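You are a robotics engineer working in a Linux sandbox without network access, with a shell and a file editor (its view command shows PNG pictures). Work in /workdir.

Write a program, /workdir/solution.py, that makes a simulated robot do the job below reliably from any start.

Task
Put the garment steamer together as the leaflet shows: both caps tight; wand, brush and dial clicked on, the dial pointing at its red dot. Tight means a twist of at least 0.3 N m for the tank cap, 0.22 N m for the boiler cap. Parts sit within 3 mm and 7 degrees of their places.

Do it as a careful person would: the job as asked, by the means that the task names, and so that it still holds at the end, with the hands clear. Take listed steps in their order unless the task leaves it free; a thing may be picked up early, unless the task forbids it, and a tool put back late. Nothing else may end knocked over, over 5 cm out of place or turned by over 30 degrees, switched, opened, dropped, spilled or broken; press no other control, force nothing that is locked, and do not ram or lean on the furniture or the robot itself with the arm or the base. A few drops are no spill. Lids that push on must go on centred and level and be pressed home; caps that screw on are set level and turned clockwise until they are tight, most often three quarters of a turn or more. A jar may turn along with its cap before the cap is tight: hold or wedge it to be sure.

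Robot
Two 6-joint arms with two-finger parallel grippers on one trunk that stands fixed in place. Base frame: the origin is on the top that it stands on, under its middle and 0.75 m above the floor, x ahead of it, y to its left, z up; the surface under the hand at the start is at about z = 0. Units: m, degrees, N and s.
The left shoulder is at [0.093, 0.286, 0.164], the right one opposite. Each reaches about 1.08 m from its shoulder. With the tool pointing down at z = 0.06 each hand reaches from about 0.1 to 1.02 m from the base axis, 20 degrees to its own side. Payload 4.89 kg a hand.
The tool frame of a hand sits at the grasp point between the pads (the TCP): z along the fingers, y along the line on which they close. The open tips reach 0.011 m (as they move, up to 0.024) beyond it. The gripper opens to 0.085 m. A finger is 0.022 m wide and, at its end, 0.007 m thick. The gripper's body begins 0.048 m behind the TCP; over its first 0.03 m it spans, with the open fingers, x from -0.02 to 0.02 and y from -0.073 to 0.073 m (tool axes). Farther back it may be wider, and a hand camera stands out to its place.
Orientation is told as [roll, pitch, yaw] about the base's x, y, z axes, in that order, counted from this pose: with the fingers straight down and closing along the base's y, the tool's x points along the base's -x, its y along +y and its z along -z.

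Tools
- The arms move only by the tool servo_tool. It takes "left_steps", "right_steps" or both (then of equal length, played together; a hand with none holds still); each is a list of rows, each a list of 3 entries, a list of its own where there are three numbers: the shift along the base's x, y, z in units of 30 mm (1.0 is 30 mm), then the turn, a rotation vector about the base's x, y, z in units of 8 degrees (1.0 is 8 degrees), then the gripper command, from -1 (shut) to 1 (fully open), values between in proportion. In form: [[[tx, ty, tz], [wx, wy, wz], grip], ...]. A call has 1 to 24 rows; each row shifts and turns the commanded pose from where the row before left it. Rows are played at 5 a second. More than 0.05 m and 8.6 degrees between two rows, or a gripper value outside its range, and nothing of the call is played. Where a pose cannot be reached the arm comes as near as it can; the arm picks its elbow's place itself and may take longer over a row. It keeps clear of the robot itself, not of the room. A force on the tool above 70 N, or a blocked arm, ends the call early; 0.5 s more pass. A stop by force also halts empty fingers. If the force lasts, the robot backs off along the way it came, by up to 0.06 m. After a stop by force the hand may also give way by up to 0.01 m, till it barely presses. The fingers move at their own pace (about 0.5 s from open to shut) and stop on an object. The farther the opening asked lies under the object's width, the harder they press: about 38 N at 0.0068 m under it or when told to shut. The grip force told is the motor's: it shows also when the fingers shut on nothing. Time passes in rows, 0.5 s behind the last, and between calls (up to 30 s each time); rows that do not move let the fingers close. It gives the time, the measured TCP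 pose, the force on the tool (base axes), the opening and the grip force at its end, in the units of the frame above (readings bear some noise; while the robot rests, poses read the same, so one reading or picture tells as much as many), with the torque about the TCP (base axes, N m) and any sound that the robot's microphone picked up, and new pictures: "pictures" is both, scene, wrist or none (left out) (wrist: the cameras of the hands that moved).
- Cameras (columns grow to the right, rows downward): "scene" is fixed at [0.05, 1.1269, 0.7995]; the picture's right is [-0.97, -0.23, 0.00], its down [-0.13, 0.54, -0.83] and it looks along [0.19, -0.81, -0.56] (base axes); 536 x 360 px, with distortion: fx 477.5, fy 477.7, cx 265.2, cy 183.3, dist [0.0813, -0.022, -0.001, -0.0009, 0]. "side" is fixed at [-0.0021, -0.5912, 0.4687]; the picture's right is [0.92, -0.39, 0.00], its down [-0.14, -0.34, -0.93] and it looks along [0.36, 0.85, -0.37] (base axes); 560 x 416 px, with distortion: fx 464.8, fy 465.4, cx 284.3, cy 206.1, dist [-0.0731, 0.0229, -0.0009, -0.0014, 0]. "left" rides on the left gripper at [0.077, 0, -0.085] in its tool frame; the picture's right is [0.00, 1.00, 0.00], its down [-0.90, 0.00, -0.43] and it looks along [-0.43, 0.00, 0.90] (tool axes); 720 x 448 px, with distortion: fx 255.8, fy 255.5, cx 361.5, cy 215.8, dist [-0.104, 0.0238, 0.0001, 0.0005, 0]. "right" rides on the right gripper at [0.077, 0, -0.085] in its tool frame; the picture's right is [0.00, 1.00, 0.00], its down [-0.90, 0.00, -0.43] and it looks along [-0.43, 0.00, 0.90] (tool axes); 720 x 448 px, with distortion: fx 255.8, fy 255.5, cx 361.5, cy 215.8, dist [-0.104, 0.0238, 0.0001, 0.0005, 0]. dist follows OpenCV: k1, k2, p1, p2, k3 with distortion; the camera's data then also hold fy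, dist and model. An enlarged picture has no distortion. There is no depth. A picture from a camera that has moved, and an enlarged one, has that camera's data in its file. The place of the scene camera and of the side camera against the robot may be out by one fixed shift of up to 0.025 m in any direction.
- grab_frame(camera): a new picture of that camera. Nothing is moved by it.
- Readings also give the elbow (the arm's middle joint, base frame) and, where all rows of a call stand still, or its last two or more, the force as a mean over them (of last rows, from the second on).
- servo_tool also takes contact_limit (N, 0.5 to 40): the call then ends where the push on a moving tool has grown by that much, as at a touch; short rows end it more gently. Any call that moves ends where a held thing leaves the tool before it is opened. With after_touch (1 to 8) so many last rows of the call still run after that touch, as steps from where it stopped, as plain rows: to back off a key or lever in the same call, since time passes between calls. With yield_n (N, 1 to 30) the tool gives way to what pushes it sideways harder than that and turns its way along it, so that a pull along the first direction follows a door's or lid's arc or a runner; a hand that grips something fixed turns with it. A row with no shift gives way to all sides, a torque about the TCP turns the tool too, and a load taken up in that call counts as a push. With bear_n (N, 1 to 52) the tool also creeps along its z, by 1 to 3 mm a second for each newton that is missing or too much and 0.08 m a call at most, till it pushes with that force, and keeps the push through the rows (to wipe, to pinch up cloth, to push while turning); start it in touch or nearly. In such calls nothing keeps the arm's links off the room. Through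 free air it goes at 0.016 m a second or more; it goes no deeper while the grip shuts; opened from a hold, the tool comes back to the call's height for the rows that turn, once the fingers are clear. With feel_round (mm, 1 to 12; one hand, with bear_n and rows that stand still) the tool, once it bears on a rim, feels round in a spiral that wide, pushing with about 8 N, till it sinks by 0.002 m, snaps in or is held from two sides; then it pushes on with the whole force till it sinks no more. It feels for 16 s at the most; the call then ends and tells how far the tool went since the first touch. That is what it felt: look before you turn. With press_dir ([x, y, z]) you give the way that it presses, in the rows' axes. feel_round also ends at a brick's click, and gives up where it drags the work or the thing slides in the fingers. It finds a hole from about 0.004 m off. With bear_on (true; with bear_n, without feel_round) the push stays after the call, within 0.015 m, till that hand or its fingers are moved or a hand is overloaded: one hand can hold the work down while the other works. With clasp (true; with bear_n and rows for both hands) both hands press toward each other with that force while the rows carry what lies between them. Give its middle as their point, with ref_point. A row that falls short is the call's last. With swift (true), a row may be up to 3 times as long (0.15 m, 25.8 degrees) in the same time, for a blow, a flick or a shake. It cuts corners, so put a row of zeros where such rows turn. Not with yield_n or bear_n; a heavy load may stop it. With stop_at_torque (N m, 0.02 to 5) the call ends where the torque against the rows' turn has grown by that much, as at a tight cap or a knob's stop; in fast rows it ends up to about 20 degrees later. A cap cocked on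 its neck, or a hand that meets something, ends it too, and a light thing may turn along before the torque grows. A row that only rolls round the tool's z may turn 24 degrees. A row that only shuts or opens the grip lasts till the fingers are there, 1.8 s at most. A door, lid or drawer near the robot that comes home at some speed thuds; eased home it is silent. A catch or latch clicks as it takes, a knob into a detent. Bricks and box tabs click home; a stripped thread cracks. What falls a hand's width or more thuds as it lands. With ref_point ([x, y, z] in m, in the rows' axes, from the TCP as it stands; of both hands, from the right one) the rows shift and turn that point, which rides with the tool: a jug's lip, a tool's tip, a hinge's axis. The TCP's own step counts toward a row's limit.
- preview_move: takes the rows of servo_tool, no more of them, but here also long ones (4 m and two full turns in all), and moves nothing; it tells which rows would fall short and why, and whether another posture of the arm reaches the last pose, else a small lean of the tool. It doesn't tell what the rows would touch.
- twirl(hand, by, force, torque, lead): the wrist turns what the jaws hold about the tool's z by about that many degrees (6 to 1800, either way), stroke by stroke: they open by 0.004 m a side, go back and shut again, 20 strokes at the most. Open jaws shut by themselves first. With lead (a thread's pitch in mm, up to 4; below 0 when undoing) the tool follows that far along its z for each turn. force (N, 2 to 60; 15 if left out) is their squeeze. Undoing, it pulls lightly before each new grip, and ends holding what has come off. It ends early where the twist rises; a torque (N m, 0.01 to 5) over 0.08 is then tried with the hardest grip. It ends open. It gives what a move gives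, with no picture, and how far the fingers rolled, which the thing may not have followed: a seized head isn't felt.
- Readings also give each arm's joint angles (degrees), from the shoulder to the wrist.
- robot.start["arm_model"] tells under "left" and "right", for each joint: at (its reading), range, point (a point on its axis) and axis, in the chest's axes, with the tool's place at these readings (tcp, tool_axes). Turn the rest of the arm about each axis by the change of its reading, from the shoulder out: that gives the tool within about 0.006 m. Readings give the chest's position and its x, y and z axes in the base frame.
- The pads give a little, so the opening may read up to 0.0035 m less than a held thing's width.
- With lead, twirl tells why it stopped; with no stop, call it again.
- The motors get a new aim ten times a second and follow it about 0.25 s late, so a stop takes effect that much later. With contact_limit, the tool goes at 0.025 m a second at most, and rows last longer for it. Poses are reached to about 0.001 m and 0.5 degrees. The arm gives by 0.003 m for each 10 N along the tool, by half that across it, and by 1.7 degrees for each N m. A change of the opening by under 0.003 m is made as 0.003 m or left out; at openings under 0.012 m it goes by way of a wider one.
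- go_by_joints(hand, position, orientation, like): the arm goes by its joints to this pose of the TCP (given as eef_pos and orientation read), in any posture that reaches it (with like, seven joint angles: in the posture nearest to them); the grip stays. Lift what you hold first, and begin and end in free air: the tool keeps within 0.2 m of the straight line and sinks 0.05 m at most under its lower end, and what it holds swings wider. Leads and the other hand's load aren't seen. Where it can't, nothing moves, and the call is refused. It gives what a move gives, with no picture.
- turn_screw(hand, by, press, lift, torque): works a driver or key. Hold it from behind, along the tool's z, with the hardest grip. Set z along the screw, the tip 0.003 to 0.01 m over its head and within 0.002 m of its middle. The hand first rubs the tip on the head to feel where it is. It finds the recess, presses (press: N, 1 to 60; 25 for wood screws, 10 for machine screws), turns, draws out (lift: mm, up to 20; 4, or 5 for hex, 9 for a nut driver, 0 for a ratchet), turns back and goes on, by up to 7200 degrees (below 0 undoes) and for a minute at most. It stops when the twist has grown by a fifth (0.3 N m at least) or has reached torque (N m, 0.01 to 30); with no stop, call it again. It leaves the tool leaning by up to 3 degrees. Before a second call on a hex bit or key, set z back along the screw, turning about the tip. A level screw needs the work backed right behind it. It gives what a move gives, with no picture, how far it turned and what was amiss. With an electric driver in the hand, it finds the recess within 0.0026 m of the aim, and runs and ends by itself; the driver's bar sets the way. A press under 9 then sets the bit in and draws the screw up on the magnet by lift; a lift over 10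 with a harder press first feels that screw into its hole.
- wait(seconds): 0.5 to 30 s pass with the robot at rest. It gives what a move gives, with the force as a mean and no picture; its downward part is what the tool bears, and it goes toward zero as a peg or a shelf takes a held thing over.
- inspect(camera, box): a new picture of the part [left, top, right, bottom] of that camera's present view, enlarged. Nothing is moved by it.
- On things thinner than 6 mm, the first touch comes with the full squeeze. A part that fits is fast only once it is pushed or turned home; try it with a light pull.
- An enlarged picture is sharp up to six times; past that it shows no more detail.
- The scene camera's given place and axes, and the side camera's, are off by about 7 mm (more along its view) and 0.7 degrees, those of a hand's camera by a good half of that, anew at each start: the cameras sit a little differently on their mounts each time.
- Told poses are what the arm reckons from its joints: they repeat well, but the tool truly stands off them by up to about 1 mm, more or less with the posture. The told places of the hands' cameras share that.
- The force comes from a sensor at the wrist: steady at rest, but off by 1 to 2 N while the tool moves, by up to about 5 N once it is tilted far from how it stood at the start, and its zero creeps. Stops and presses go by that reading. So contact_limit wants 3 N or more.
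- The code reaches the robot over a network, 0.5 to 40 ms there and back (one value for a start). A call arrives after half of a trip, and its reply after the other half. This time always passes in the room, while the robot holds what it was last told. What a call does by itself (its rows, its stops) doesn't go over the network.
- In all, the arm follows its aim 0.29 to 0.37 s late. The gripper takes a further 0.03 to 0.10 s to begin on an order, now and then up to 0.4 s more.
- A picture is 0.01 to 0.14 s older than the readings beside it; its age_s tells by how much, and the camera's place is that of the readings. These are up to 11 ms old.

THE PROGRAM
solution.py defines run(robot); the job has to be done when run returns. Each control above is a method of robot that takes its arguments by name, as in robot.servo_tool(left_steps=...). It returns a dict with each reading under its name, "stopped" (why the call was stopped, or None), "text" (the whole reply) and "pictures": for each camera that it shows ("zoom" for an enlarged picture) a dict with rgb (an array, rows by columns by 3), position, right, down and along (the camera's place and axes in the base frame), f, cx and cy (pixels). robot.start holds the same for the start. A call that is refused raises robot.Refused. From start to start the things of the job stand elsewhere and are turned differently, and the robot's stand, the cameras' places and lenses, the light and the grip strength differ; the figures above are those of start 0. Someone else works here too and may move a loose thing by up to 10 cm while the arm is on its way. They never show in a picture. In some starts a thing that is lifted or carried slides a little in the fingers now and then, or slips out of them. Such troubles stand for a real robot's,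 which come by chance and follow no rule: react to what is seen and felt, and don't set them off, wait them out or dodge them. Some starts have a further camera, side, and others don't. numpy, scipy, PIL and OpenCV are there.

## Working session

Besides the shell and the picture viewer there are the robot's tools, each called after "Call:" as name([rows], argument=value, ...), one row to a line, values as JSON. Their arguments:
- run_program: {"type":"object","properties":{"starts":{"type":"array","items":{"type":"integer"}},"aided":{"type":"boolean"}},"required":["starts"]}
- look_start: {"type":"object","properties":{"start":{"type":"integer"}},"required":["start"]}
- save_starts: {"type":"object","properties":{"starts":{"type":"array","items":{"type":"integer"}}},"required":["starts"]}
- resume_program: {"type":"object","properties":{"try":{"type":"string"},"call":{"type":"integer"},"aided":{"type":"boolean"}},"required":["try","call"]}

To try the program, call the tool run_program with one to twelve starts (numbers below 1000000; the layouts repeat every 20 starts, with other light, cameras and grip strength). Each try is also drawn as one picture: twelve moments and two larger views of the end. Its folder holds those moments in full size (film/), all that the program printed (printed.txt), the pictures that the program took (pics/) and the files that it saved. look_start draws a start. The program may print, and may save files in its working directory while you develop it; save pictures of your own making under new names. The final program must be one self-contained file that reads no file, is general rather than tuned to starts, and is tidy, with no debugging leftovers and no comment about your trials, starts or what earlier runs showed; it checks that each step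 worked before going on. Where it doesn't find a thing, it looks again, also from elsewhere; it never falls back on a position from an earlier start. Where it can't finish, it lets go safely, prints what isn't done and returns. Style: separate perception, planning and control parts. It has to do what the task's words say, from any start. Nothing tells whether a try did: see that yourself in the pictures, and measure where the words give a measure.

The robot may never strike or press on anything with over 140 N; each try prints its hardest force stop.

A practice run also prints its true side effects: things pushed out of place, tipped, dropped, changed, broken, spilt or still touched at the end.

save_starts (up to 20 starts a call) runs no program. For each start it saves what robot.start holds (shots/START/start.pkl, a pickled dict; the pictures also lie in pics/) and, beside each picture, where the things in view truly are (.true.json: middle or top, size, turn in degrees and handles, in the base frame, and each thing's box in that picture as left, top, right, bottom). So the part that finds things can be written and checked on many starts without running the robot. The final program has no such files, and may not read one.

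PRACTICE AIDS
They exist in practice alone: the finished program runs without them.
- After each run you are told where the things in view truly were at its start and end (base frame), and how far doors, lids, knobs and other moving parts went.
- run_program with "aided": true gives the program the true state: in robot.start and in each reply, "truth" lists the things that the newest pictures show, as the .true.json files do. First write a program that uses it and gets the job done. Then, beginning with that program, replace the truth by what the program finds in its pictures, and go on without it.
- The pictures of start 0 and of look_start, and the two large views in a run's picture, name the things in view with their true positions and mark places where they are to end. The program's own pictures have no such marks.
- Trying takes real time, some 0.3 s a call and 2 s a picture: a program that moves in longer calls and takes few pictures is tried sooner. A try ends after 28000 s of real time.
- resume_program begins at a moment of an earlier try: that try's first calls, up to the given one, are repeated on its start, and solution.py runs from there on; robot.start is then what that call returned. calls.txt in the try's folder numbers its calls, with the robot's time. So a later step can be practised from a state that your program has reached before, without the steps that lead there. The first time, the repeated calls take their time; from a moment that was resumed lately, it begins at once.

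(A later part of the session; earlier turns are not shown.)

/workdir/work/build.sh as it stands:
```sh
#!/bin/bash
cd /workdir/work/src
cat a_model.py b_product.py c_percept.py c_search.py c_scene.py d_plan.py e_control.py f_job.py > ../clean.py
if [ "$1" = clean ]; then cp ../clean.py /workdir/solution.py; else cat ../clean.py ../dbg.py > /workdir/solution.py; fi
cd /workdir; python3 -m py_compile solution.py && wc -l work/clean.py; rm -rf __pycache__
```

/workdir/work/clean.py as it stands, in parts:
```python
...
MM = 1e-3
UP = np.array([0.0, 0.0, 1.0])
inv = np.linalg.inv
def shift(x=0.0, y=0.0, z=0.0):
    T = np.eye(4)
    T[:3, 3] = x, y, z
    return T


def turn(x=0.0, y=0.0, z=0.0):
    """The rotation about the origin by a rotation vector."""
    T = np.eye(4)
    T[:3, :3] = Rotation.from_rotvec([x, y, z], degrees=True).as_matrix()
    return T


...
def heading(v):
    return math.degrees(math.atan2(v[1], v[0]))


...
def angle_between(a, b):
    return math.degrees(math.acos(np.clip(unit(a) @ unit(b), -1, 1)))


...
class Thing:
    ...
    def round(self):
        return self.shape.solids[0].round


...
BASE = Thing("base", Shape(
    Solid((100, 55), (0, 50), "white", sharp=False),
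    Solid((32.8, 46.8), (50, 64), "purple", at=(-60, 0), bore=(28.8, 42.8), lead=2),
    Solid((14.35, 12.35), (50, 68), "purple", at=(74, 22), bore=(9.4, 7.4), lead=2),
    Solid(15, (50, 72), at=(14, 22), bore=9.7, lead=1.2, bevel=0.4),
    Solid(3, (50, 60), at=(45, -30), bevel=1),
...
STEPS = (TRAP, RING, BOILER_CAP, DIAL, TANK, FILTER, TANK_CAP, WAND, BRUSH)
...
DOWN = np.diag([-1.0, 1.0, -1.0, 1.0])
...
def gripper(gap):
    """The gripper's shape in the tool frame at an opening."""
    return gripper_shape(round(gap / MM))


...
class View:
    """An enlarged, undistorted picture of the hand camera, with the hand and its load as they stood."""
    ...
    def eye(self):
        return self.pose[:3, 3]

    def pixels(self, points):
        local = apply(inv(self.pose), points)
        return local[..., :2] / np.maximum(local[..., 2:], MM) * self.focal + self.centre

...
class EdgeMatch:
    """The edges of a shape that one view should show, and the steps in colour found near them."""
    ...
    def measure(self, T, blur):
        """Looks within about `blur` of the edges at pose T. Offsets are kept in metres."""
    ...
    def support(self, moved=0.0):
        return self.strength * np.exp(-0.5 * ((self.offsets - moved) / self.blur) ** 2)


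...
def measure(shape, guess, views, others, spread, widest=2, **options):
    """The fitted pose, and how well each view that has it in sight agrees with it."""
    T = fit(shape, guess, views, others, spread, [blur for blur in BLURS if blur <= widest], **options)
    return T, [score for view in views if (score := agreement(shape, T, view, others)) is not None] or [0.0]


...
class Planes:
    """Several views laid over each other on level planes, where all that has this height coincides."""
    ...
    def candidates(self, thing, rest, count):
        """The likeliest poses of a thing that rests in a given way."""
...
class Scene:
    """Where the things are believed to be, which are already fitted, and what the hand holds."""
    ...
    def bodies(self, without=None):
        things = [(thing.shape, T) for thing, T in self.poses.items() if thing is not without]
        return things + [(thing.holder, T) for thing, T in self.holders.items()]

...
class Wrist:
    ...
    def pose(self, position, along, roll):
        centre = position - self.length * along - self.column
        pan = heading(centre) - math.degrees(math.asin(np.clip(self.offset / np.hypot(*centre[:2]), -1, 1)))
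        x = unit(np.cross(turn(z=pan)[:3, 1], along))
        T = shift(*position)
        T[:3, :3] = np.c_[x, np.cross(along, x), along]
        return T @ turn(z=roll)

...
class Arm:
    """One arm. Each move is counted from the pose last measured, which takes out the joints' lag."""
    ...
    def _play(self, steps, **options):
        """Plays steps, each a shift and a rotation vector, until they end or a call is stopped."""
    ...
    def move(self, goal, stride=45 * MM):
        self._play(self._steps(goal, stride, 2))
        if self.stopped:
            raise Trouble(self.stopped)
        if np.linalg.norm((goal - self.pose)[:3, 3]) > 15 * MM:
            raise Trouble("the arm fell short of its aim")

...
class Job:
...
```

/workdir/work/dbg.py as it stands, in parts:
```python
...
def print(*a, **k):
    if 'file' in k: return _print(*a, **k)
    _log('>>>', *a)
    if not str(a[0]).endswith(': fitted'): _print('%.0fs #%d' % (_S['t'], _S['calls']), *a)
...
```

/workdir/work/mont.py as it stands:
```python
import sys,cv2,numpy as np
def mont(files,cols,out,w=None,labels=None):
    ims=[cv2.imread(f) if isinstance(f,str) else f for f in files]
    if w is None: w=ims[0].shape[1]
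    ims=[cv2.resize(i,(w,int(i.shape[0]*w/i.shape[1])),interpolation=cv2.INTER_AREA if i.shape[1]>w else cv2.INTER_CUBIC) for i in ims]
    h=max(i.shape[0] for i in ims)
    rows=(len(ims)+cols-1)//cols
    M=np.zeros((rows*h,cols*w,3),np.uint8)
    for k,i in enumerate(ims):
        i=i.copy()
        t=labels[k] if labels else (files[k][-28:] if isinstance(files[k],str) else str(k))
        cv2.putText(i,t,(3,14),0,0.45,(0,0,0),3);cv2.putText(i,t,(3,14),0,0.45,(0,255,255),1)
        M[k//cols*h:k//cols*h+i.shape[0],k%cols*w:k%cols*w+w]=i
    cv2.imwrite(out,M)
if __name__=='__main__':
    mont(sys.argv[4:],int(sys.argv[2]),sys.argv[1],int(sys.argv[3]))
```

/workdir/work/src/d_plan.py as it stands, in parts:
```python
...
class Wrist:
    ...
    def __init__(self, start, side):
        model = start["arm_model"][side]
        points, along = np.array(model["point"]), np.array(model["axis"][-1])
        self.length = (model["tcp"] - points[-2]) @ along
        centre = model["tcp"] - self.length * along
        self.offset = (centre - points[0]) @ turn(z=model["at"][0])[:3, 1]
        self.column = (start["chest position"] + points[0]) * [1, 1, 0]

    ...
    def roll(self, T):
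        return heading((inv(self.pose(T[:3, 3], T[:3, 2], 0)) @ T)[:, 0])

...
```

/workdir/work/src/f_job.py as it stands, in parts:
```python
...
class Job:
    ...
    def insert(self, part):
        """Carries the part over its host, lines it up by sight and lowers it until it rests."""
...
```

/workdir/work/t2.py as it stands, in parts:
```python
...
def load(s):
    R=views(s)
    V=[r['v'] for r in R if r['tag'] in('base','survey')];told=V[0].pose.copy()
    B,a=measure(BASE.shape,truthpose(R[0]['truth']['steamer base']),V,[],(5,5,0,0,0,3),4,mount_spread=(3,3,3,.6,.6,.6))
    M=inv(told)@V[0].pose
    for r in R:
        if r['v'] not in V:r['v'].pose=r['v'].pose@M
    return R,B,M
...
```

View /workdir/work/m.png

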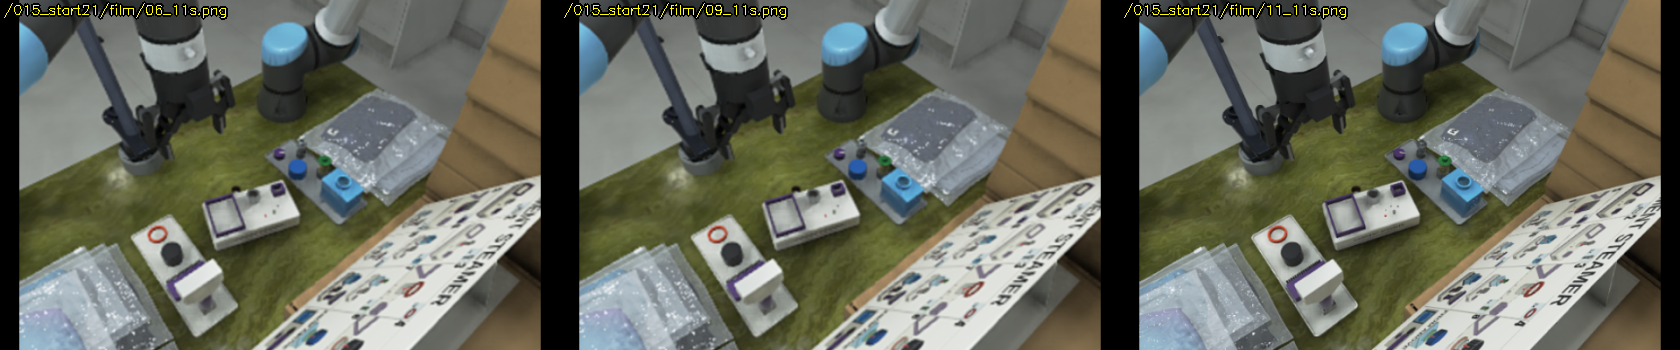

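```bash
cd /workdir; python3 - <<'E'
p='/workdir/work/src/d_plan.py';s=open(p).read()
s=s.replace('''        points, along = np.array(model["point"]), np.array(model["axis"][-1])
''','''        points, along = np.array(model["point"]), np.array(model["tool_axes"][2])
''').replace('''@ turn(z=model["at"][0])[:3, 1]''','''@ model["axis"][1]''')
open(p,'w').write(s)
E
work/build.sh; cat > work/mock.py <<'E'
import pickle
exec(open('/workdir/work/clean.py').read())
s=pickle.load(open('/workdir/shots/0/start.pkl','rb'))
class R: start=s
for side in('left','right'):
    a=Arm(R,side);w=a.wrist;print(w.length,w.offset,w.column,w.roll(a.pose),s[side+'_joint angles'])
j=Job(R);print(j.camera.on_tool.round(3))
E
python3 work/mock.py
```

```text
1238 work/clean.py
0.24204894 -0.13394620533037885 [0.0601 0.42   0.    ] 13.995008726486091 [-13.8, -8.4, 0.0, 106.3, 98.0, 90.0, -14.0]
0.24208292000000003 0.13397433115953758 [ 0.0601 -0.42    0.    ] 31.23482086669389 [31.2, 10.8, 0.0, 88.7, 99.5, 90.0, 31.3]
[[-0.    -0.902 -0.431  0.077]
 [ 1.     0.    -0.002  0.   ]
 [ 0.002 -0.431  0.902 -0.085]
 [ 0.     0.     0.     1.   ]]
```

Call:
run_program(starts=[21], aided=true)

```text
start 21: the program ran to its end; ended at 346 s after 213 calls; force stops 0; side effects: none; picture: runs/016_start21/film.png
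truly, at the start (base frame, m): steamer base middle [0.322, 0.104, 0.036], turned 71.0 degrees; limescale trap middle [0.245, 0.328, 0.032], turned -90.0 degrees; seal ring middle [0.221, -0.084, 0.008], turned -92.0 degrees; water tank middle [0.415, 0.3, 0.045], turned -90.0 degrees; filter cartridge middle [0.33, 0.326, 0.039], turned -90.0 degrees; boiler cap middle [0.293, -0.086, 0.022], turned -92.0 degrees; steam dial middle [0.211, 0.282, 0.012], turned -140.0 degrees; tank cap middle [0.285, 0.28, 0.02], turned -90.0 degrees; steam wand middle [0.429, -0.09, 0.072], turned -92.0 degrees; fabric brush middle [0.361, -0.088, 0.013], turned -92.0 degrees; front flap middle [0.575, 0.523, 0.379], turned to 0.0 degrees (shut 0.0, open 90.0); front flap middle [0.57, 0.533, 0.295], turned to 0.0 degrees (shut 0.0, open 90.0); front flap middle [0.569, 0.506, 0.462], turned to 0.0 degrees (shut 0.0, open 90.0); front flap middle [0.572, 0.537, 0.211], turned to 0.0 degrees (shut 0.0, open 90.0); steamer leaflet middle [0.69, 0.108, 0.3], turned -90.0 degrees; front flap middle [0.569, 0.498, 0.546], turned to 0.0 degrees (shut 0.0, open 90.0)
truly, at the end (base frame, m): steamer base middle [0.322, 0.104, 0.036], turned 71.0 degrees; limescale trap middle [0.306, 0.124, 0.06], turned -99.0 degrees; seal ring middle [0.308, 0.125, 0.07], turned -60.0 degrees; water tank middle [0.415, 0.3, 0.045], turned -90.0 degrees; filter cartridge middle [0.33, 0.326, 0.039], turned -90.0 degrees; boiler cap middle [0.293, -0.086, 0.022], turned -92.0 degrees; steam dial middle [0.211, 0.282, 0.012], turned -140.0 degrees; tank cap middle [0.285, 0.28, 0.02], turned -90.0 degrees; steam wand middle [0.429, -0.09, 0.072], turned -92.0 degrees; fabric brush middle [0.361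, -0.088, 0.013], turned -92.0 degrees; front flap middle [0.579, 0.165, 0.127], turned to 0.0 degrees (shut 0.0, open 90.0); front flap middle [0.569, 0.506, 0.462], turned to 0.0 degrees (shut 0.0, open 90.0); front flap middle [0.575, 0.523, 0.379], turned to 0.0 degrees (shut 0.0, open 90.0); front flap middle [0.57, 0.533, 0.295], turned to 0.0 degrees (shut 0.0, open 90.0); steamer leaflet middle [0.69, 0.108, 0.3], turned -90.0 degrees; front flap middle [0.569, 0.498, 0.546], turned to 0.0 degrees (shut 0.0, open 90.0)
truly, parts that move: front flap turns from 0 (shut) to 90 (open) degrees: 0 at the start, 0 to 0 on the way, 0 at the end; front flap turns from 0 (shut) to 90 (open) degrees: 0 at the start, 0 to 0 on the way, 0 at the end; front flap turns from 0 (shut) to 90 (open) degrees: 0 at the start, 0 to 0 on the way, 0 at the end; front flap turns from 0 (shut) to 90 (open) degrees: 0 at the start, 0 to 0 on the way, 0 at the end; front flap turns from 0 (shut) to 90 (open) degrees: 0 at the start, 0 to 0 on the way, 0 at the end; front flap turns from 0 (shut) to 90 (open) degrees: 0 at the start, 0 to 0 on the way, 0 at the end; front flap turns from 0 (shut) to 90 (open) degrees: 0 at the start, 0 to 0 on the way, 0 at the end; mailer box lid turns from 0 (shut) to 112 (open) degrees: -0 at the start, -0 to -0 on the way, -0 at the end
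110s #74 seal ring: stopped in row 1 (right hand): the held thing left the tool; the commanded pose is now the measured one
153s #103 seal ring: the seal ring is nowhere to be seen
198s #130 seal ring: the seal ring is nowhere to be seen
244s #157 seal ring: the seal ring is nowhere to be seen
289s #184 seal ring: the seal ring is nowhere to be seen
335s #211 seal ring: the seal ring is nowhere to be seen
345s #212 Stopped: gave up on the seal ring
346s #213 Not done: seal ring, boiler cap, dial, water tank, filter, tank cap, wand, brush
```

```bash
cd /workdir; head -112 runs/016_start21/log.txt | cut -c1-260 | sed -n '14,200p'; ls runs/016_start21
```

```text
  38.9 #26     . servo 11  [280.9, 86.5, 164.6] [-0.2, -0.2, -160.2] F [0.5, 0.5, 0.5] Tz -0.02 gap 85.1 0.1 
  38.9 #27 calibrate (322.1 103.2 0.0 yaw 71.2 tilt 0.0) ([-0.3, 2.8, -12.0], [0.25, 0.06, 0.29])
  38.9 #27 survey 1 missing: ['wand']
  38.9 #27   found limescale trap (245.2 327.7 4.0 yaw 0.0 tilt 0.5) 0.64
  38.9 #27   found seal ring (221.2 -84.6 3.5 yaw -0.0 tilt 0.1) 0.81
  38.9 #27   found boiler cap (293.2 -86.9 3.9 yaw 0.0 tilt 0.4) 0.73
  38.9 #27   found dial (211.5 281.6 4.1 yaw -0.4 tilt 0.2) 0.56
  38.9 #27   found water tank (415.8 300.2 4.3 yaw -89.5 tilt 1.0) 0.66
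  38.9 #27   found filter (330.8 325.8 4.0 yaw -0.0 tilt 0.6) 0.63
  38.9 #27   found tank cap (285.2 279.4 4.3 yaw -0.0 tilt 0.8) 0.63
  38.9 #27   found brush (365.4 -89.0 3.5 yaw -91.7 tilt 0.1) 0.83
  58.4 #28     . servo 6  [194.3, 299.5, 164.7] [0.4, 0.2, -149.8] F [0.0, -0.5, 0.1] Tz 0.01 gap 85.1 0.1 
  59.4 #29     . servo 2  [196.8, 298.5, 114.5] [-0.2, 0.0, -149.9] F [-1.2, 0.3, 0.3] Tz 0.01 gap 85.1 0.0 
  59.4 #30 confirm limescale trap True (244.9 327.5 3.9 yaw 0.0 tilt 0.2) [0.87] o2 TRUE [0.245, 0.328, 0.032] yaw -90.0 tilt 0 z [0.004, 0.059] 
  60.9 #31     . servo 1  [196.9, 298.4, 114.6] [-0.2, 0.1, -149.9] F [-0.9, 0.5, 0.3] Tz 0.01 gap 30.0 0.2 
  61.9 #32     . servo 2  [245.2, 328.0, 114.6] [-0.1, -0.1, -150.4] F [-0.4, -0.2, 0.8] Tz 0.0 gap 30.0 0.1 
  62.7 #33     . servo 1  [244.7, 327.3, 92.8] [-0.1, -0.1, -149.9] F [-0.1, -0.2, 0.8] Tz -0.01 gap 30.0 0.0 
  62.7 #34 confirm limescale trap True (245.0 327.3 4.0 yaw 0.0 tilt 0.2) [0.87, 0.74] o3 TRUE [0.245, 0.328, 0.032] yaw -90.0 tilt 0 z [0.004, 0.059] 
  64.3 #35     . servo 4 {'contact_limit': 6} [245.2, 326.8, 77.4] [-0.1, -0.1, -149.9] F [-0.4, 0.0, 0.5] Tz 0.02 gap 30.0 0.0 
  65.1 #36     . servo 1 {'contact_limit': 6} [245.2, 326.9, 73.9] [0.1, -0.6, -149.9] F [-0.2, -0.1, 1.0] Tz 0.0 gap 30.0 0.0 
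  66.1 #37     . servo 1  [246.0, 327.8, 74.1] [0.1, -0.6, -149.9] F [-0.8, -0.8, 1.5] Tz 0.0 gap 14.1 25.0 
  67.5 #38     . servo 4  [246.0, 327.7, 98.4] [0.1, -0.6, -149.9] F [-0.4, -0.3, -0.3] Tz -0.01 gap 14.1 26.0 
  68.7 #39     . servo 1  [245.8, 327.7, 117.5] [0.1, -0.5, -149.9] F [-0.5, -0.4, -0.2] Tz 0.01 gap 14.1 25.1 
  71.1 #40     . servo 9  [233.1, 95.2, 116.7] [-0.2, 0.2, -158.5] F [-0.7, 1.0, 0.4] Tz 0.0 gap 14.1 24.4 
  71.1 #41 load limescale trap True foot moved [-1.0, 0.4, 0.6] rot [-0.0, -1.7, 0.0] 0.62 (232.1 94.7 46.0 yaw -8.5 tilt 1.0) o4 TRUE [0.233, 0.096, 0.074] yaw -99.0 tilt 1 z [0.046, 0.102]
  71.1 #41 confirm base True (322.2 103.2 0.1 yaw 71.3 tilt 0.0) [0.77] o5 TRUE [0.322, 0.104, 0.036] yaw 71.0 tilt 0 z [0.0, 0.072] 
  72.6 #42     . servo 2  [233.6, 95.8, 163.2] [-0.1, 0.1, -159.0] F [-0.7, -0.6, -0.4] Tz -0.02 gap 14.1 25.0 
  74.1 #43     . servo 4  [305.4, 123.9, 162.1] [0.1, 1.4, -158.5] F [-1.0, -0.4, -0.4] Tz -0.01 gap 14.1 25.0 
  74.9 #44     . servo 1  [305.5, 123.7, 153.4] [-0.1, 0.8, -159.0] F [-0.8, -0.2, 0.9] Tz 0.0 gap 14.1 25.0 
  74.9 #45 load limescale trap True foot moved [-0.1, 0.1, 0.3] rot [-0.0, 0.2, 0.0] 0.76 (305.2 123.2 82.4 yaw -9.0 tilt 0.2) o6 TRUE [0.306, 0.124, 0.111] yaw -99.0 tilt 2 z [0.083, 0.139]
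  74.9 #45 confirm base True (322.1 103.2 0.4 yaw 71.2 tilt 0.0) [0.75, 0.64] o7 TRUE [0.322, 0.104, 0.036] yaw 71.0 tilt 0 z [0.0, 0.072] 
  76.7 #46     . servo 2 {'contact_limit': 5} [306.2, 124.1, 149.9] [0.1, 1.5, -158.5] F [-0.4, 0.6, 0.6] Tz 0.01 gap 14.1 25.4 
  77.5 #47     . servo 1 {'contact_limit': 5} [305.7, 123.9, 147.7] [-0.1, 0.7, -159.1] F [-0.6, 0.1, -0.6] Tz 0.01 gap 14.1 24.8 
  78.3 #48     . servo 1 {'contact_limit': 5} [305.6, 123.6, 145.8] [0.4, 0.9, -158.6] F [0.2, -0.3, 0.2] Tz 0.01 gap 14.1 25.2 
  82.2 #49     . servo 16 {'contact_limit': 5} [306.0, 124.3, 102.3] [-0.3, 1.1, -158.6] F [-0.6, 0.3, 0.5] Tz 0.01 gap 14.1 25.2 stopped in row 16 (right hand): the force on the tool changed by as much as was asked; the commanded pose now 
  83.2 #50     . servo 1  [306.0, 124.3, 102.3] [-0.3, 1.1, -158.6] F [-0.5, 0.3, 0.8] Tz 0.01 gap 29.6 0.1 
  84.2 #51     . servo 2  [305.9, 124.1, 126.8] [-0.3, 1.2, -158.6] F [-0.6, 0.0, 0.3] Tz -0.02 gap 29.6 0.2 
  84.2 #52 confirm limescale trap True (306.6 124.0 32.7 yaw -8.6 tilt 0.2) [0.76] o8 TRUE [0.306, 0.125, 0.06] yaw -99.0 tilt 0 z [0.032, 0.087] [0.9, 0.3, 0.2]
  84.2 #52 >>> limescale trap: fitted
  86.6 #53     . servo 7  [163.7, -84.8, 126.1] [-0.2, 0.3, 180.0] F [-0.5, 0.7, 0.2] Tz 0.01 gap 29.6 0.0 
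  87.6 #54     . servo 2  [164.4, -84.2, 67.3] [0.2, -0.1, 180.0] F [-0.9, 0.0, 0.6] Tz 0.0 gap 29.6 0.0 
  87.6 #55 confirm seal ring True (221.4 -84.5 3.2 yaw 0.0 tilt 0.3) [0.89] o9 TRUE [0.221, -0.084, 0.008] yaw -92.0 tilt 0 z [0.004, 0.012] 
  89.3 #56     . servo 1  [164.6, -84.8, 67.0] [0.1, -0.1, 180.0] F [-0.4, -0.3, 0.3] Tz 0.01 gap 57.7 0.0 
  90.4 #57     . servo 2  [222.2, -84.5, 66.9] [0.0, -0.5, 180.0] F [-1.0, 0.2, 0.7] Tz -0.02 gap 57.7 0.1 
  91.2 #58     . servo 1  [220.8, -83.9, 45.2] [0.1, -0.4, 180.0] F [-0.8, 0.0, 1.0] Tz 0.01 gap 57.7 0.1 
  91.2 #59 confirm seal ring True (221.4 -84.4 3.5 yaw 0.0 tilt 0.4) [0.87, 0.72] o10 TRUE [0.221, -0.084, 0.008] yaw -92.0 tilt 0 z [0.004, 0.012] 
  92.6 #60     . servo 3 {'contact_limit': 6} [221.4, -84.8, 31.5] [0.1, -0.4, 180.0] F [-0.4, -0.1, 0.6] Tz 0.01 gap 57.7 0.0 
  93.4 #61     . servo 1 {'contact_limit': 6} [222.1, -83.8, 28.3] [0.4, 0.0, 180.0] F [-0.6, 0.3, 0.8] Tz 0.01 gap 57.7 0.0 
  94.6 #62     . servo 1  [221.8, -84.1, 28.8] [0.4, 0.1, 180.0] F [1.1, 0.9, 2.3] Tz 0.0 gap 31.4 2.1 
  96.0 #63     . servo 4  [221.3, -84.2, 53.5] [0.4, 0.0, 180.0] F [-0.5, 0.3, -0.7] Tz -0.02 gap 31.1 1.1 
  97.8 #64     . servo 4  [221.9, -84.0, 132.3] [0.4, 0.1, 180.0] F [-0.5, 0.2, -0.2] Tz -0.01 gap 31.1 1.9 
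  99.9 #65     . servo 7  [239.4, 83.7, 132.6] [0.0, 0.0, -148.9] F [-0.6, 0.1, 0.6] Tz -0.01 gap 31.1 1.7 
  99.9 #66 load seal ring True foot moved [-1.5, 0.6, 1.6] rot [0.0, -2.0, 0.0] 0.56 (238.1 82.2 105.7 yaw 31.1 tilt 2.3) o11 TRUE [0.239, 0.083, 0.112] yaw -61.0 tilt 0 z [0.108, 0.116]
  99.9 #66 confirm base True (322.6 103.3 0.4 yaw 71.3 tilt 0.0) [0.77] o12 TRUE [0.322, 0.104, 0.036] yaw 71.0 tilt 0 z [0.0, 0.072] 
 101.9 #67     . servo 4  [306.5, 124.0, 131.6] [-0.2, 2.3, -148.5] F [0.0, -0.2, 0.5] Tz -0.01 gap 31.1 1.1 
 102.7 #68     . servo 1  [307.2, 125.2, 125.1] [0.3, 2.6, -149.0] F [-0.3, 0.7, 1.5] Tz 0.01 gap 31.1 1.9 
 102.7 #69 load seal ring True foot moved [-0.2, -0.0, -0.8] rot [-0.0, 1.0, 0.0] 0.67 (306.8 124.1 99.0 yaw 31.0 tilt 1.3) o13 TRUE [0.307, 0.125, 0.104] yaw -61.0 tilt 3 z [0.099, 0.109]
 102.7 #69 confirm base True (322.5 103.3 0.7 yaw 71.4 tilt 0.0) [0.73, 0.58] o14 TRUE [0.322, 0.104, 0.036] yaw 71.0 tilt 0 z [0.0, 0.072] 
 104.4 #70     . servo 2 {'contact_limit': 5} [306.7, 124.8, 119.9] [-0.3, 1.1, -148.3] F [-0.9, -0.1, 0.5] Tz 0.0 gap 31.1 1.8 
 105.2 #71     . servo 1 {'contact_limit': 5} [306.9, 124.8, 119.0] [0.2, 1.3, -148.8] F [-0.6, -0.1, 1.0] Tz 0.01 gap 31.1 1.2 
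 106.2 #72     . servo 2 {'contact_limit': 5} [306.9, 124.7, 115.7] [0.2, 1.3, -148.8] F [0.1, -0.1, 0.3] Tz 0.0 gap 31.1 1.5 
 108.6 #73     . servo 15 {'contact_limit': 5} [306.7, 124.9, 94.8] [-0.3, 1.1, -148.3] F [-0.2, 0.0, 0.5] Tz 0.0 gap 42.2 29.8 stopped in row 9 (right hand): the force on the tool changed by as much as was asked; the commanded pose now l
 109.5 #74     . servo 1  [307.0, 125.0, 124.1] [0.1, 1.5, -148.8] F [-0.2, 0.2, -0.4] Tz -0.01 gap 30.7 0.1 stopped in row 1 (right hand): the held thing left the tool; the commanded pose is now the measured one
 109.5 #74 >>> seal ring: stopped in row 1 (right hand): the held thing left the tool; the commanded pose is now the measured one
 110.5 #75     . servo 1  [307.0, 125.0, 124.1] [0.1, 1.5, -148.8] F [-0.4, 0.2, -0.4] Tz -0.01 gap 57.7 0.0 
 111.3 #76     . servo 1  [306.8, 124.7, 164.6] [0.0, 1.6, -148.8] F [-0.1, 0.3, -0.2] Tz -0.01 gap 57.7 0.1 
 112.8 #77     . servo 4  [306.8, 124.7, 269.5] [0.0, 1.5, -148.8] F [0.2, 0.4, 0.0] Tz 0.0 gap 57.7 0.0 
 118.2 #78     . servo 24  [254.8, 247.2, 269.8] [0.1, -0.2, 20.4] F [-0.3, -0.1, 0.9] Tz 0.0 gap 57.7 0.0 
 119.4 #79     . servo 3  [249.8, 259.7, 269.8] [0.0, -0.2, 0.0] F [-0.6, -0.4, 0.7] Tz 0.0 gap 57.7 0.2 
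 121.7 #81     . servo 4  [379.9, 260.1, 270.1] [0.1, 0.1, 0.0] F [-0.4, -0.3, 0.4] Tz -0.02 gap 57.7 0.0 
 123.4 #83     . servo 5  [379.7, 79.9, 270.2] [-0.1, 0.1, 0.0] F [-0.5, 0.0, 0.3] Tz 0.01 gap 57.7 0.1 
 125.7 #85     . servo 4  [250.6, 80.6, 269.3] [0.0, 0.0, -0.1] F [-0.5, -0.5, 0.9] Tz 0.0 gap 57.7 0.2 
 127.3 #87     . servo 5  [249.8, -99.8, 270.3] [0.2, 0.0, 0.3] F [-0.7, 0.4, 0.6] Tz 0.0 gap 57.7 0.1 
 129.0 #89     . servo 4  [380.1, -100.5, 270.3] [-0.4, 0.0, -0.2] F [-0.8, -0.1, 0.8] Tz 0.01 gap 57.7 0.1 
 129.0 #90 survey 15 missing: ['seal ring', 'wand']
 136.9 #91     . servo 12  [400.0, -101.1, 270.4] [0.4, 0.1, 89.8] F [-1.4, 0.6, 0.2] Tz 0.02 gap 57.7 0.0 
 138.8 #93     . servo 6  [199.8, -99.0, 270.4] [-0.2, -0.2, 90.0] F [-0.3, 0.0, 0.4] Tz 0.0 gap 57.7 0.1 
 141.9 #95     . servo 12  [420.0, 79.6, 270.0] [0.5, 0.1, -179.9] F [-1.1, -0.3, 0.2] Tz 0.0 gap 57.7 0.0 
 143.5 #97     . servo 5  [249.9, 80.3, 270.2] [-0.4, 0.1, 179.9] F [0.1, -0.1, 1.1] Tz -0.01 gap 57.7 0.1 
 149.2 #99     . servo 24  [215.0, 207.1, 270.0] [-0.1, -0.3, -11.6] F [-0.4, -0.5, -0.1] Tz 0.01 gap 57.7 0.0 
 151.8 #100     . servo 10  [200.4, 258.1, 269.6] [-0.1, -0.3, -89.6] F [-0.5, -0.3, -0.1] Tz 0.0 gap 57.7 0.1 
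 153.4 #102     . servo 5  [380.0, 260.0, 270.2] [0.1, 0.1, -90.5] F [-0.2, 0.2, 0.8] Tz -0.01 gap 57.7 0.1 
 153.4 #103 survey 16 missing: ['seal ring', 'wand']
 153.4 #103 >>> seal ring: the seal ring is nowhere to be seen
 162.7 #104     . servo 1  [380.0, 260.3, 309.9] [0.3, 0.2, -90.5] F [0.0, 0.5, 0.0] Tz 0.0 gap 57.7 0.0 
 165.8 #105     . servo 12  [250.5, 260.7, 309.7] [-0.3, -0.2, 0.3] F [-0.4, 0.4, 0.5] Tz -0.02 gap 57.7 0.0 
 166.6 #106     . servo 1  [249.4, 259.6, 270.7] [0.0, 0.3, 0.3] F [-0.9, -0.4, 0.2] Tz 0.0 gap 57.7 0.1 
 168.0 #108     . servo 4  [380.7, 260.1, 269.6] [0.2, 0.0, -0.2] F [-0.7, -0.4, 0.1] Tz 0.01 gap 57.7 0.0 
 169.7 #110     . servo 5  [379.2, 79.8, 270.2] [-0.1, -0.3, -0.2] F [-0.4, 0.2, 0.5] Tz 0.0 gap 57.7 0.0 
 171.2 #112     . servo 4  [249.6, 79.9, 270.2] [0.1, 0.0, -0.2] F [0.4, 0.0, 0.1] Tz 0.0 gap 57.7 0.0 
 172.8 #114     . servo 5  [250.2, -99.8, 269.8] [0.2, 0.2, 0.6] F [-0.1, 0.3, 0.1] Tz 0.0 gap 57.7 0.1 
 174.5 #116     . servo 4  [380.7, -100.8, 269.7] [-0.4, 0.0, -0.4] F [-0.6, 1.0, 0.6] Tz -0.01 gap 57.7 0.0 
 174.5 #117 survey 17 missing: ['seal ring', 'wand']
 182.0 #118     . servo 12  [400.5, -99.3, 269.8] [0.2, 0.1, 90.1] F [-1.2, 0.5, 0.4] Tz 0.01 gap 57.7 0.0 
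 183.9 #120     . servo 6  [199.6, -99.7, 269.6] [-0.4, -0.2, 89.8] F [-0.2, -0.1, 0.2] Tz 0.01 gap 57.7 0.1 
 187.0 #122     . servo 12  [419.3, 79.6, 269.7] [0.3, 0.0, -179.6] F [-0.7, -0.3, 0.5] Tz 0.01 gap 57.7 0.1 
 188.6 #124     . servo 5  [250.2, 79.5, 269.9] [0.2, 0.2, 179.6] F [0.5, -0.1, 0.3] Tz 0.01 gap 57.7 0.0 
 194.3 #126     . servo 24  [215.5, 209.3, 270.7] [-0.2, -0.5, -11.7] F [-0.3, -0.4, 0.1] Tz 0.0 gap 57.7 0.0 
 196.9 #127     . servo 10  [200.5, 261.4, 270.5] [0.2, -0.2, -89.6] F [-0.4, -0.1, 0.0] Tz 0.0 gap 57.7 0.1 
calls.txt
film
film.png
log.txt
o002_limescale_trap.jpg
o003_limescale_trap.jpg
o004_held_limescale_trap.jpg
o005_base.jpg
o006_held_limescale_trap.jpg
o007_base.jpg
o008_limescale_trap.jpg
o009_seal_ring.jpg
o010_seal_ring.jpg
o011_held_seal_ring.jpg
o012_base.jpg
o013_held_seal_ring.jpg
o014_base.jpg
pics
printed.txt
solution.py
survey001.pkl
survey015.pkl
survey016.pkl
survey017.pkl
survey018.pkl
survey019.pkl
survey020.pkl
survey021.pkl
survey022.pkl
survey023.pkl
survey024.pkl
```

```bash
cd /workdir/runs/016_start21; python3 ../../work/mont.py ../../work/m.png 3 660 o004* o006* o007* o011* o013* o014*; python3 - <<'E'
import pickle,cv2,sys
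sys.path.insert(0,'/workdir/work');import mont
d=pickle.load(open('survey015.pkl','rb'))
mont.mont([cv2.imdecode(v['png'],1)[:,:,::-1] for v in d['views']],3,'/workdir/work/m2.png',660)
E
```

```text
(no output)
```

View /workdir/work/m.png

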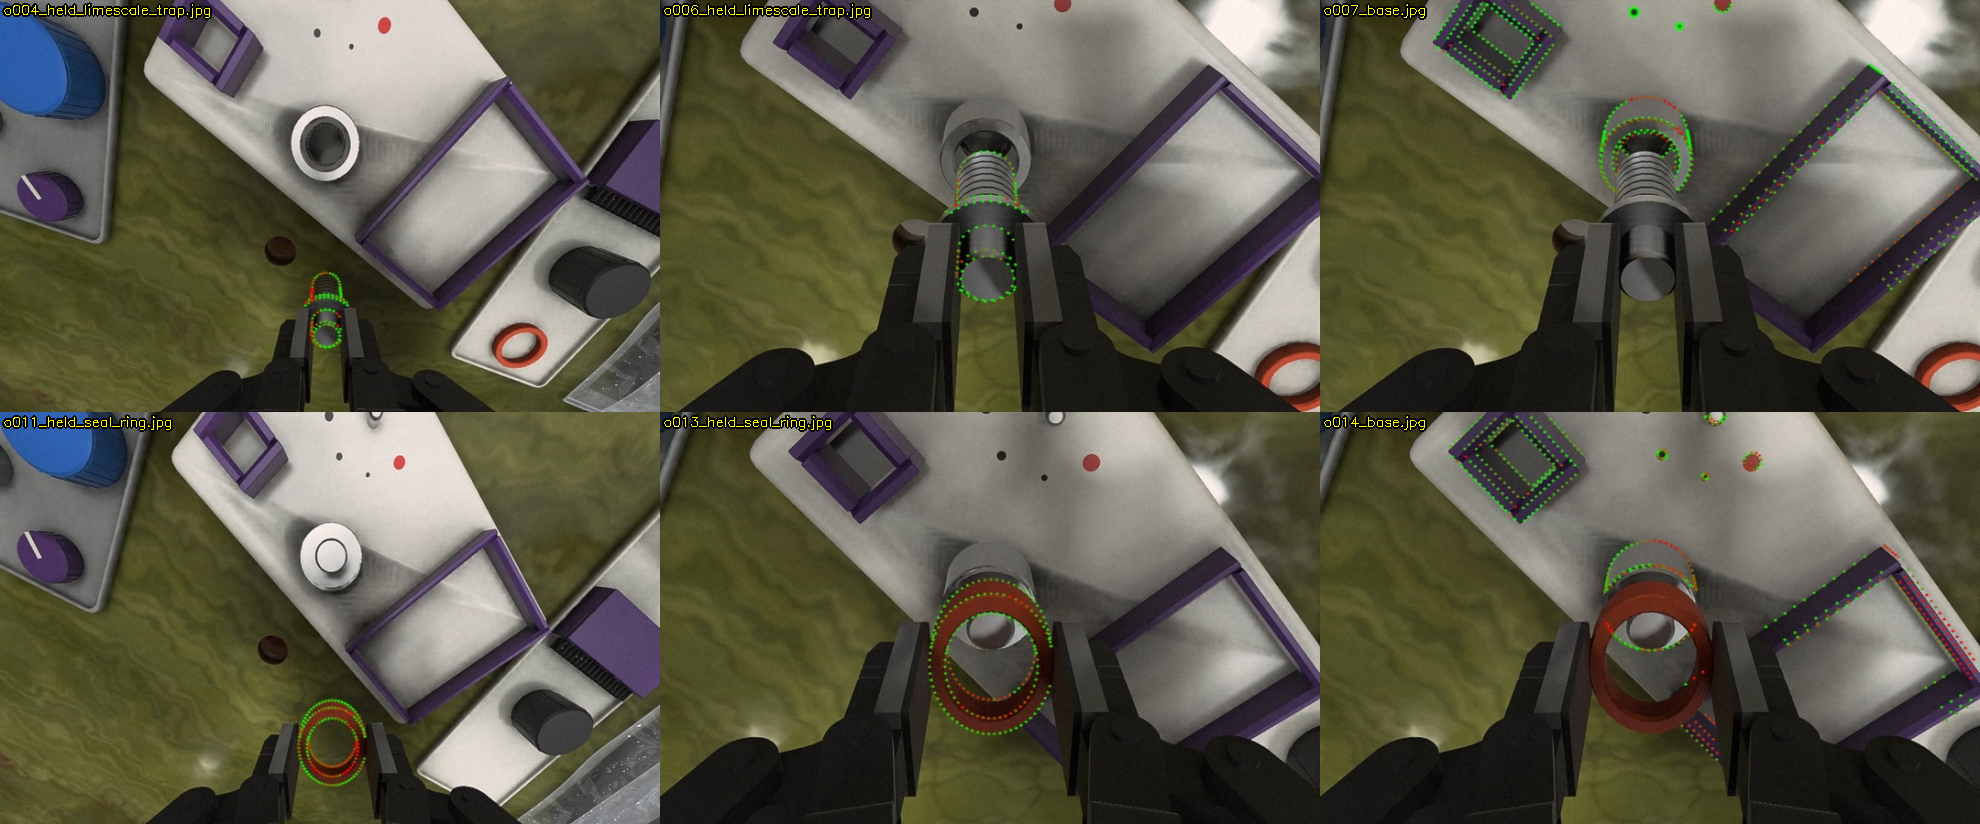

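View /workdir/work/m2.png

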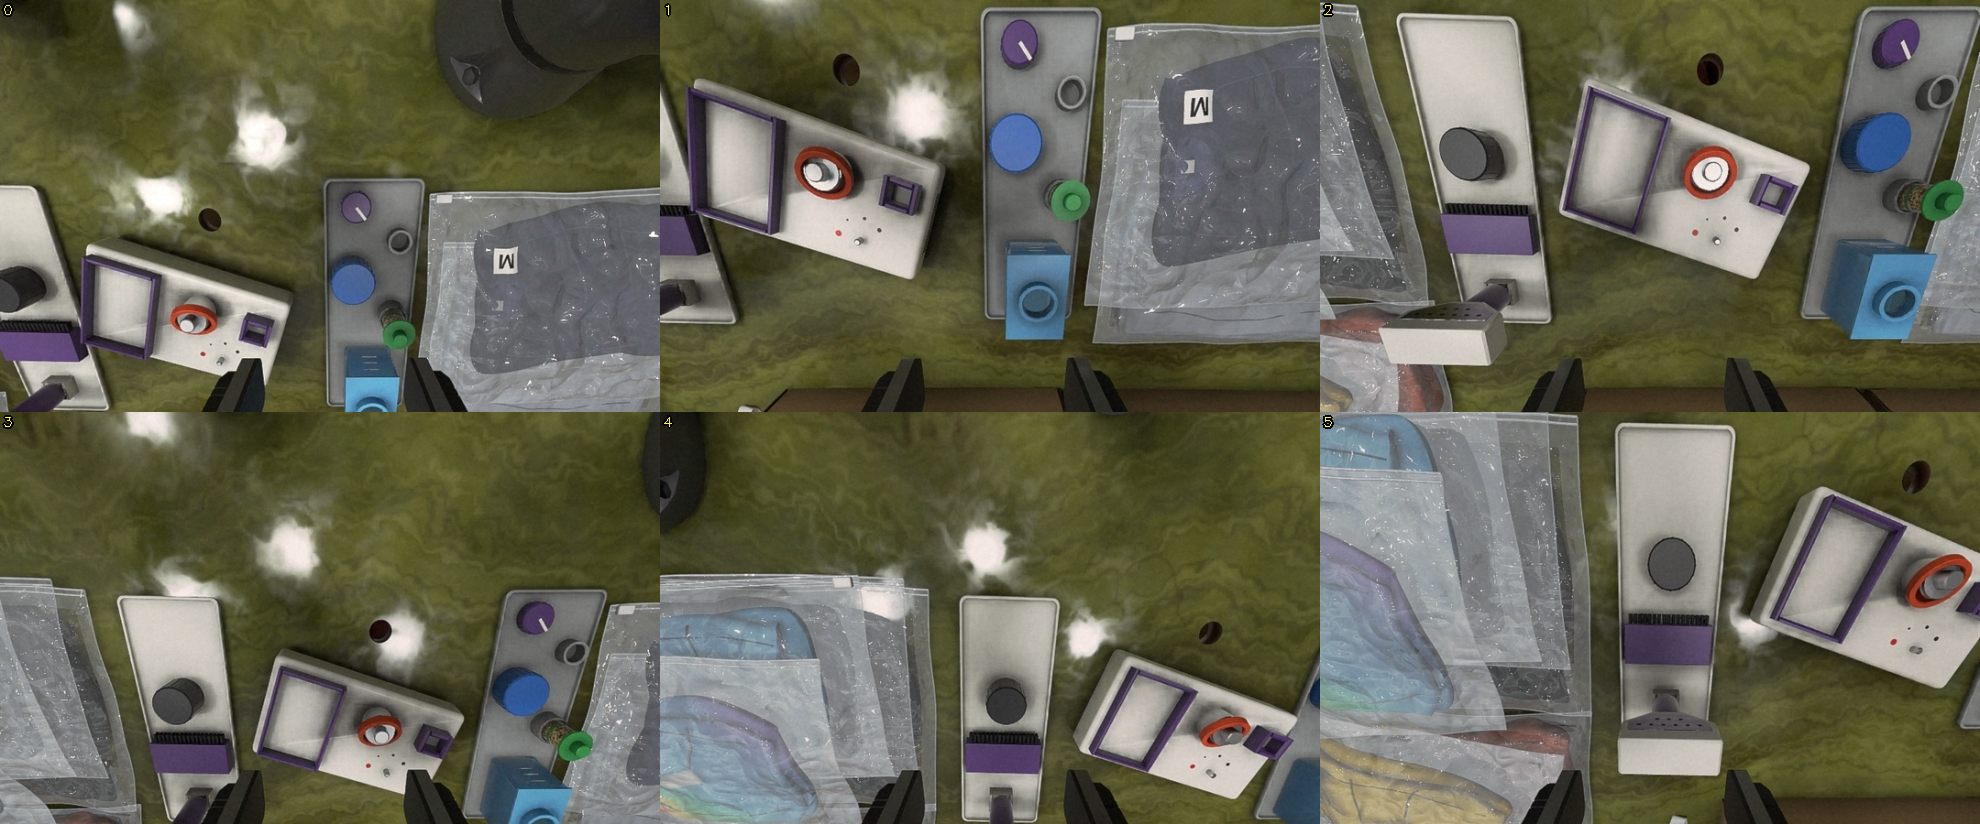

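```bash
cd /workdir; cat work/clean.py > solution.py; cat >> solution.py <<'E'

def run(robot):
    a=Arm(robot,'right');a.move(shift(0.3,0.0,0.26)@DOWN)
    def rv(T): return Rotation.from_matrix(T[:3,:3]).as_rotvec(degrees=True)
    cmd=a.pose.copy()
    def step(tag,d=(0,0,0),w=(0,0,0),n=1,**o):
        nonlocal cmd
        a._play([np.r_[np.array(d)*MM,w]/n]*n,**o)
        p=cmd[:3,3]+np.array(d)*MM;cmd=turn(*w)@cmd;cmd[:3,3]=p
        print('%-6s'%tag,d,w,'| err',((a.pose-cmd)[:3,3]*1e3).round(1),rv(a.pose@inv(cmd)).round(1))
    for i in range(2): step('still')
    for i in range(5): step('down',(0,0,-2.5))
    for i in range(3): step('downg',(0,0,-2.5),contact_limit=5)
    step('long',(0,0,-30),n=10,contact_limit=5)
    for i in range(5): step('dx',(0.3,0,-2))
    for i in range(5): step('dy',(0,0.3,-2))
    for i in range(4): step('dx0',(-0.3,0,0))
    for i in range(5): step('rot',(0,0,-2),(0,0.2,0))
    for i in range(3): step('rot0',(0,0,0),(0.2,0,0))
    for i in range(3):
        step('far',(40,40,30),(0,0,20),n=4);step('back',(-40,-40,0),(0,0,-20),n=4);step('dn',(0,0,-30),n=2);step('still',n=3)
    for box in([260,100,460,300],[300,100,420,330]):
        p=robot.inspect(camera='right',box=box)['pictures']['zoom'];print(box,p['rgb'].shape,p['f'])
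E
cat > work/t5.py <<'E'
import pickle,sys,time
exec(open('/workdir/work/clean.py').read())
sys.path.insert(0,'/workdir/work');import mont
TH={t.name:t for t in(BASE,*STEPS)}
def desc(T): return '(%.1f %.1f %.1f yaw %.1f tilt %.1f)'%(*(T[:3,3]*1e3),heading(T[:,0]),angle_between(T[:3,2],UP))
def overlay(shape,T,v,others=(),k=1.5):
    m=EdgeMatch(v,shape,T,others);im=cv2.resize(v.rgb[:,:,::-1],None,fx=k,fy=k)
    if len(m.points)<3:return im
    m.measure(T,0.35*MM);s=m.support().max(1)
    for u,g in zip(v.pixels(m.world),s): cv2.circle(im,tuple(np.round(((u+.5)*k-.5)*16).astype(int).tolist()),20,(0,int(255*g),int(255*(1-g))),-1,cv2.LINE_AA,4)
    return im
def mkview(v):
    P=v['pose'];return View(dict(rgb=cv2.imdecode(v['png'],1),f=v['focal'][0],fy=v['focal'][1],cx=v['centre'][0],cy=v['centre'][1],position=P[:3,3],right=P[:3,0],down=P[:3,1],along=P[:3,2]),np.eye(4),[(gripper(v['gap']),v['tool'])])
def load(f):
    d=pickle.load(open(f,'rb'));S=Scene();S.poses={TH[n]:T for n,T in d['poses'].items()};S.fitted=[TH[n] for n in d['fitted']]
    return S,[mkview(v) for v in d['views']]
if __name__=='__main__':
    S,V=load(sys.argv[1]);part=TH[sys.argv[2]];t=time.time()
    P=Planes(V,1.5)
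    for c in P.candidates(part,shift(z=3*MM),4):
        T,sc=measure(part.shape,c,V,S.bodies(part),(3,3,3,1,1,3),3);print(desc(c),desc(T),np.round(sc,2),round(time.time()-t,1))
E
python3 work/t5.py runs/016_start21/survey001.pkl wand;python3 work/t5.py runs/016_start21/survey016.pkl wand
```

```text
(428.0 -90.0 3.0 yaw -90.0 tilt 0.0) (429.1 -90.2 3.0 yaw -91.0 tilt 0.2) [0.31 0.18 0.39 0.   0.08 0.5 ] 1.4
(224.0 -92.0 3.0 yaw 180.0 tilt 0.0) (221.6 -90.4 4.3 yaw 178.7 tilt 0.4) [0.05 0.11 0.19 0.21] 1.5
(268.0 -168.0 3.0 yaw 0.0 tilt 0.0) (270.3 -165.4 4.1 yaw 0.9 tilt 0.8) [0.18 0.18 0.2  0.18] 1.7
(290.0 -238.0 3.0 yaw 0.0 tilt 0.0) (288.7 -236.8 1.7 yaw -0.4 tilt 0.8) [0.   0.19 0.19] 1.8
(430.0 -90.0 3.0 yaw -90.0 tilt 0.0) (429.5 -91.2 3.4 yaw -92.0 tilt 0.3) [0.36 0.13 0.4  0.18 0.09 0.47 0.65 0.57 0.43 0.14] 2.3
(428.0 -114.0 3.0 yaw 90.0 tilt 0.0) (429.6 -114.0 3.6 yaw 89.0 tilt 0.5) [0.06 0.14 0.   0.   0.16 0.42 0.09 0.26 0.  ] 2.7
(434.0 -216.0 3.0 yaw -102.0 tilt 0.0) (434.3 -216.5 5.4 yaw -101.1 tilt 0.2) [0.13 0.   0.   0.25 0.25 0.05 0.19] 3.0
(270.0 -168.0 3.0 yaw 180.0 tilt 0.0) (269.6 -168.2 2.0 yaw -179.2 tilt 0.7) [0.21 0.17 0.17 0.13 0.11 0.16 0.17 0.16] 3.4
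```

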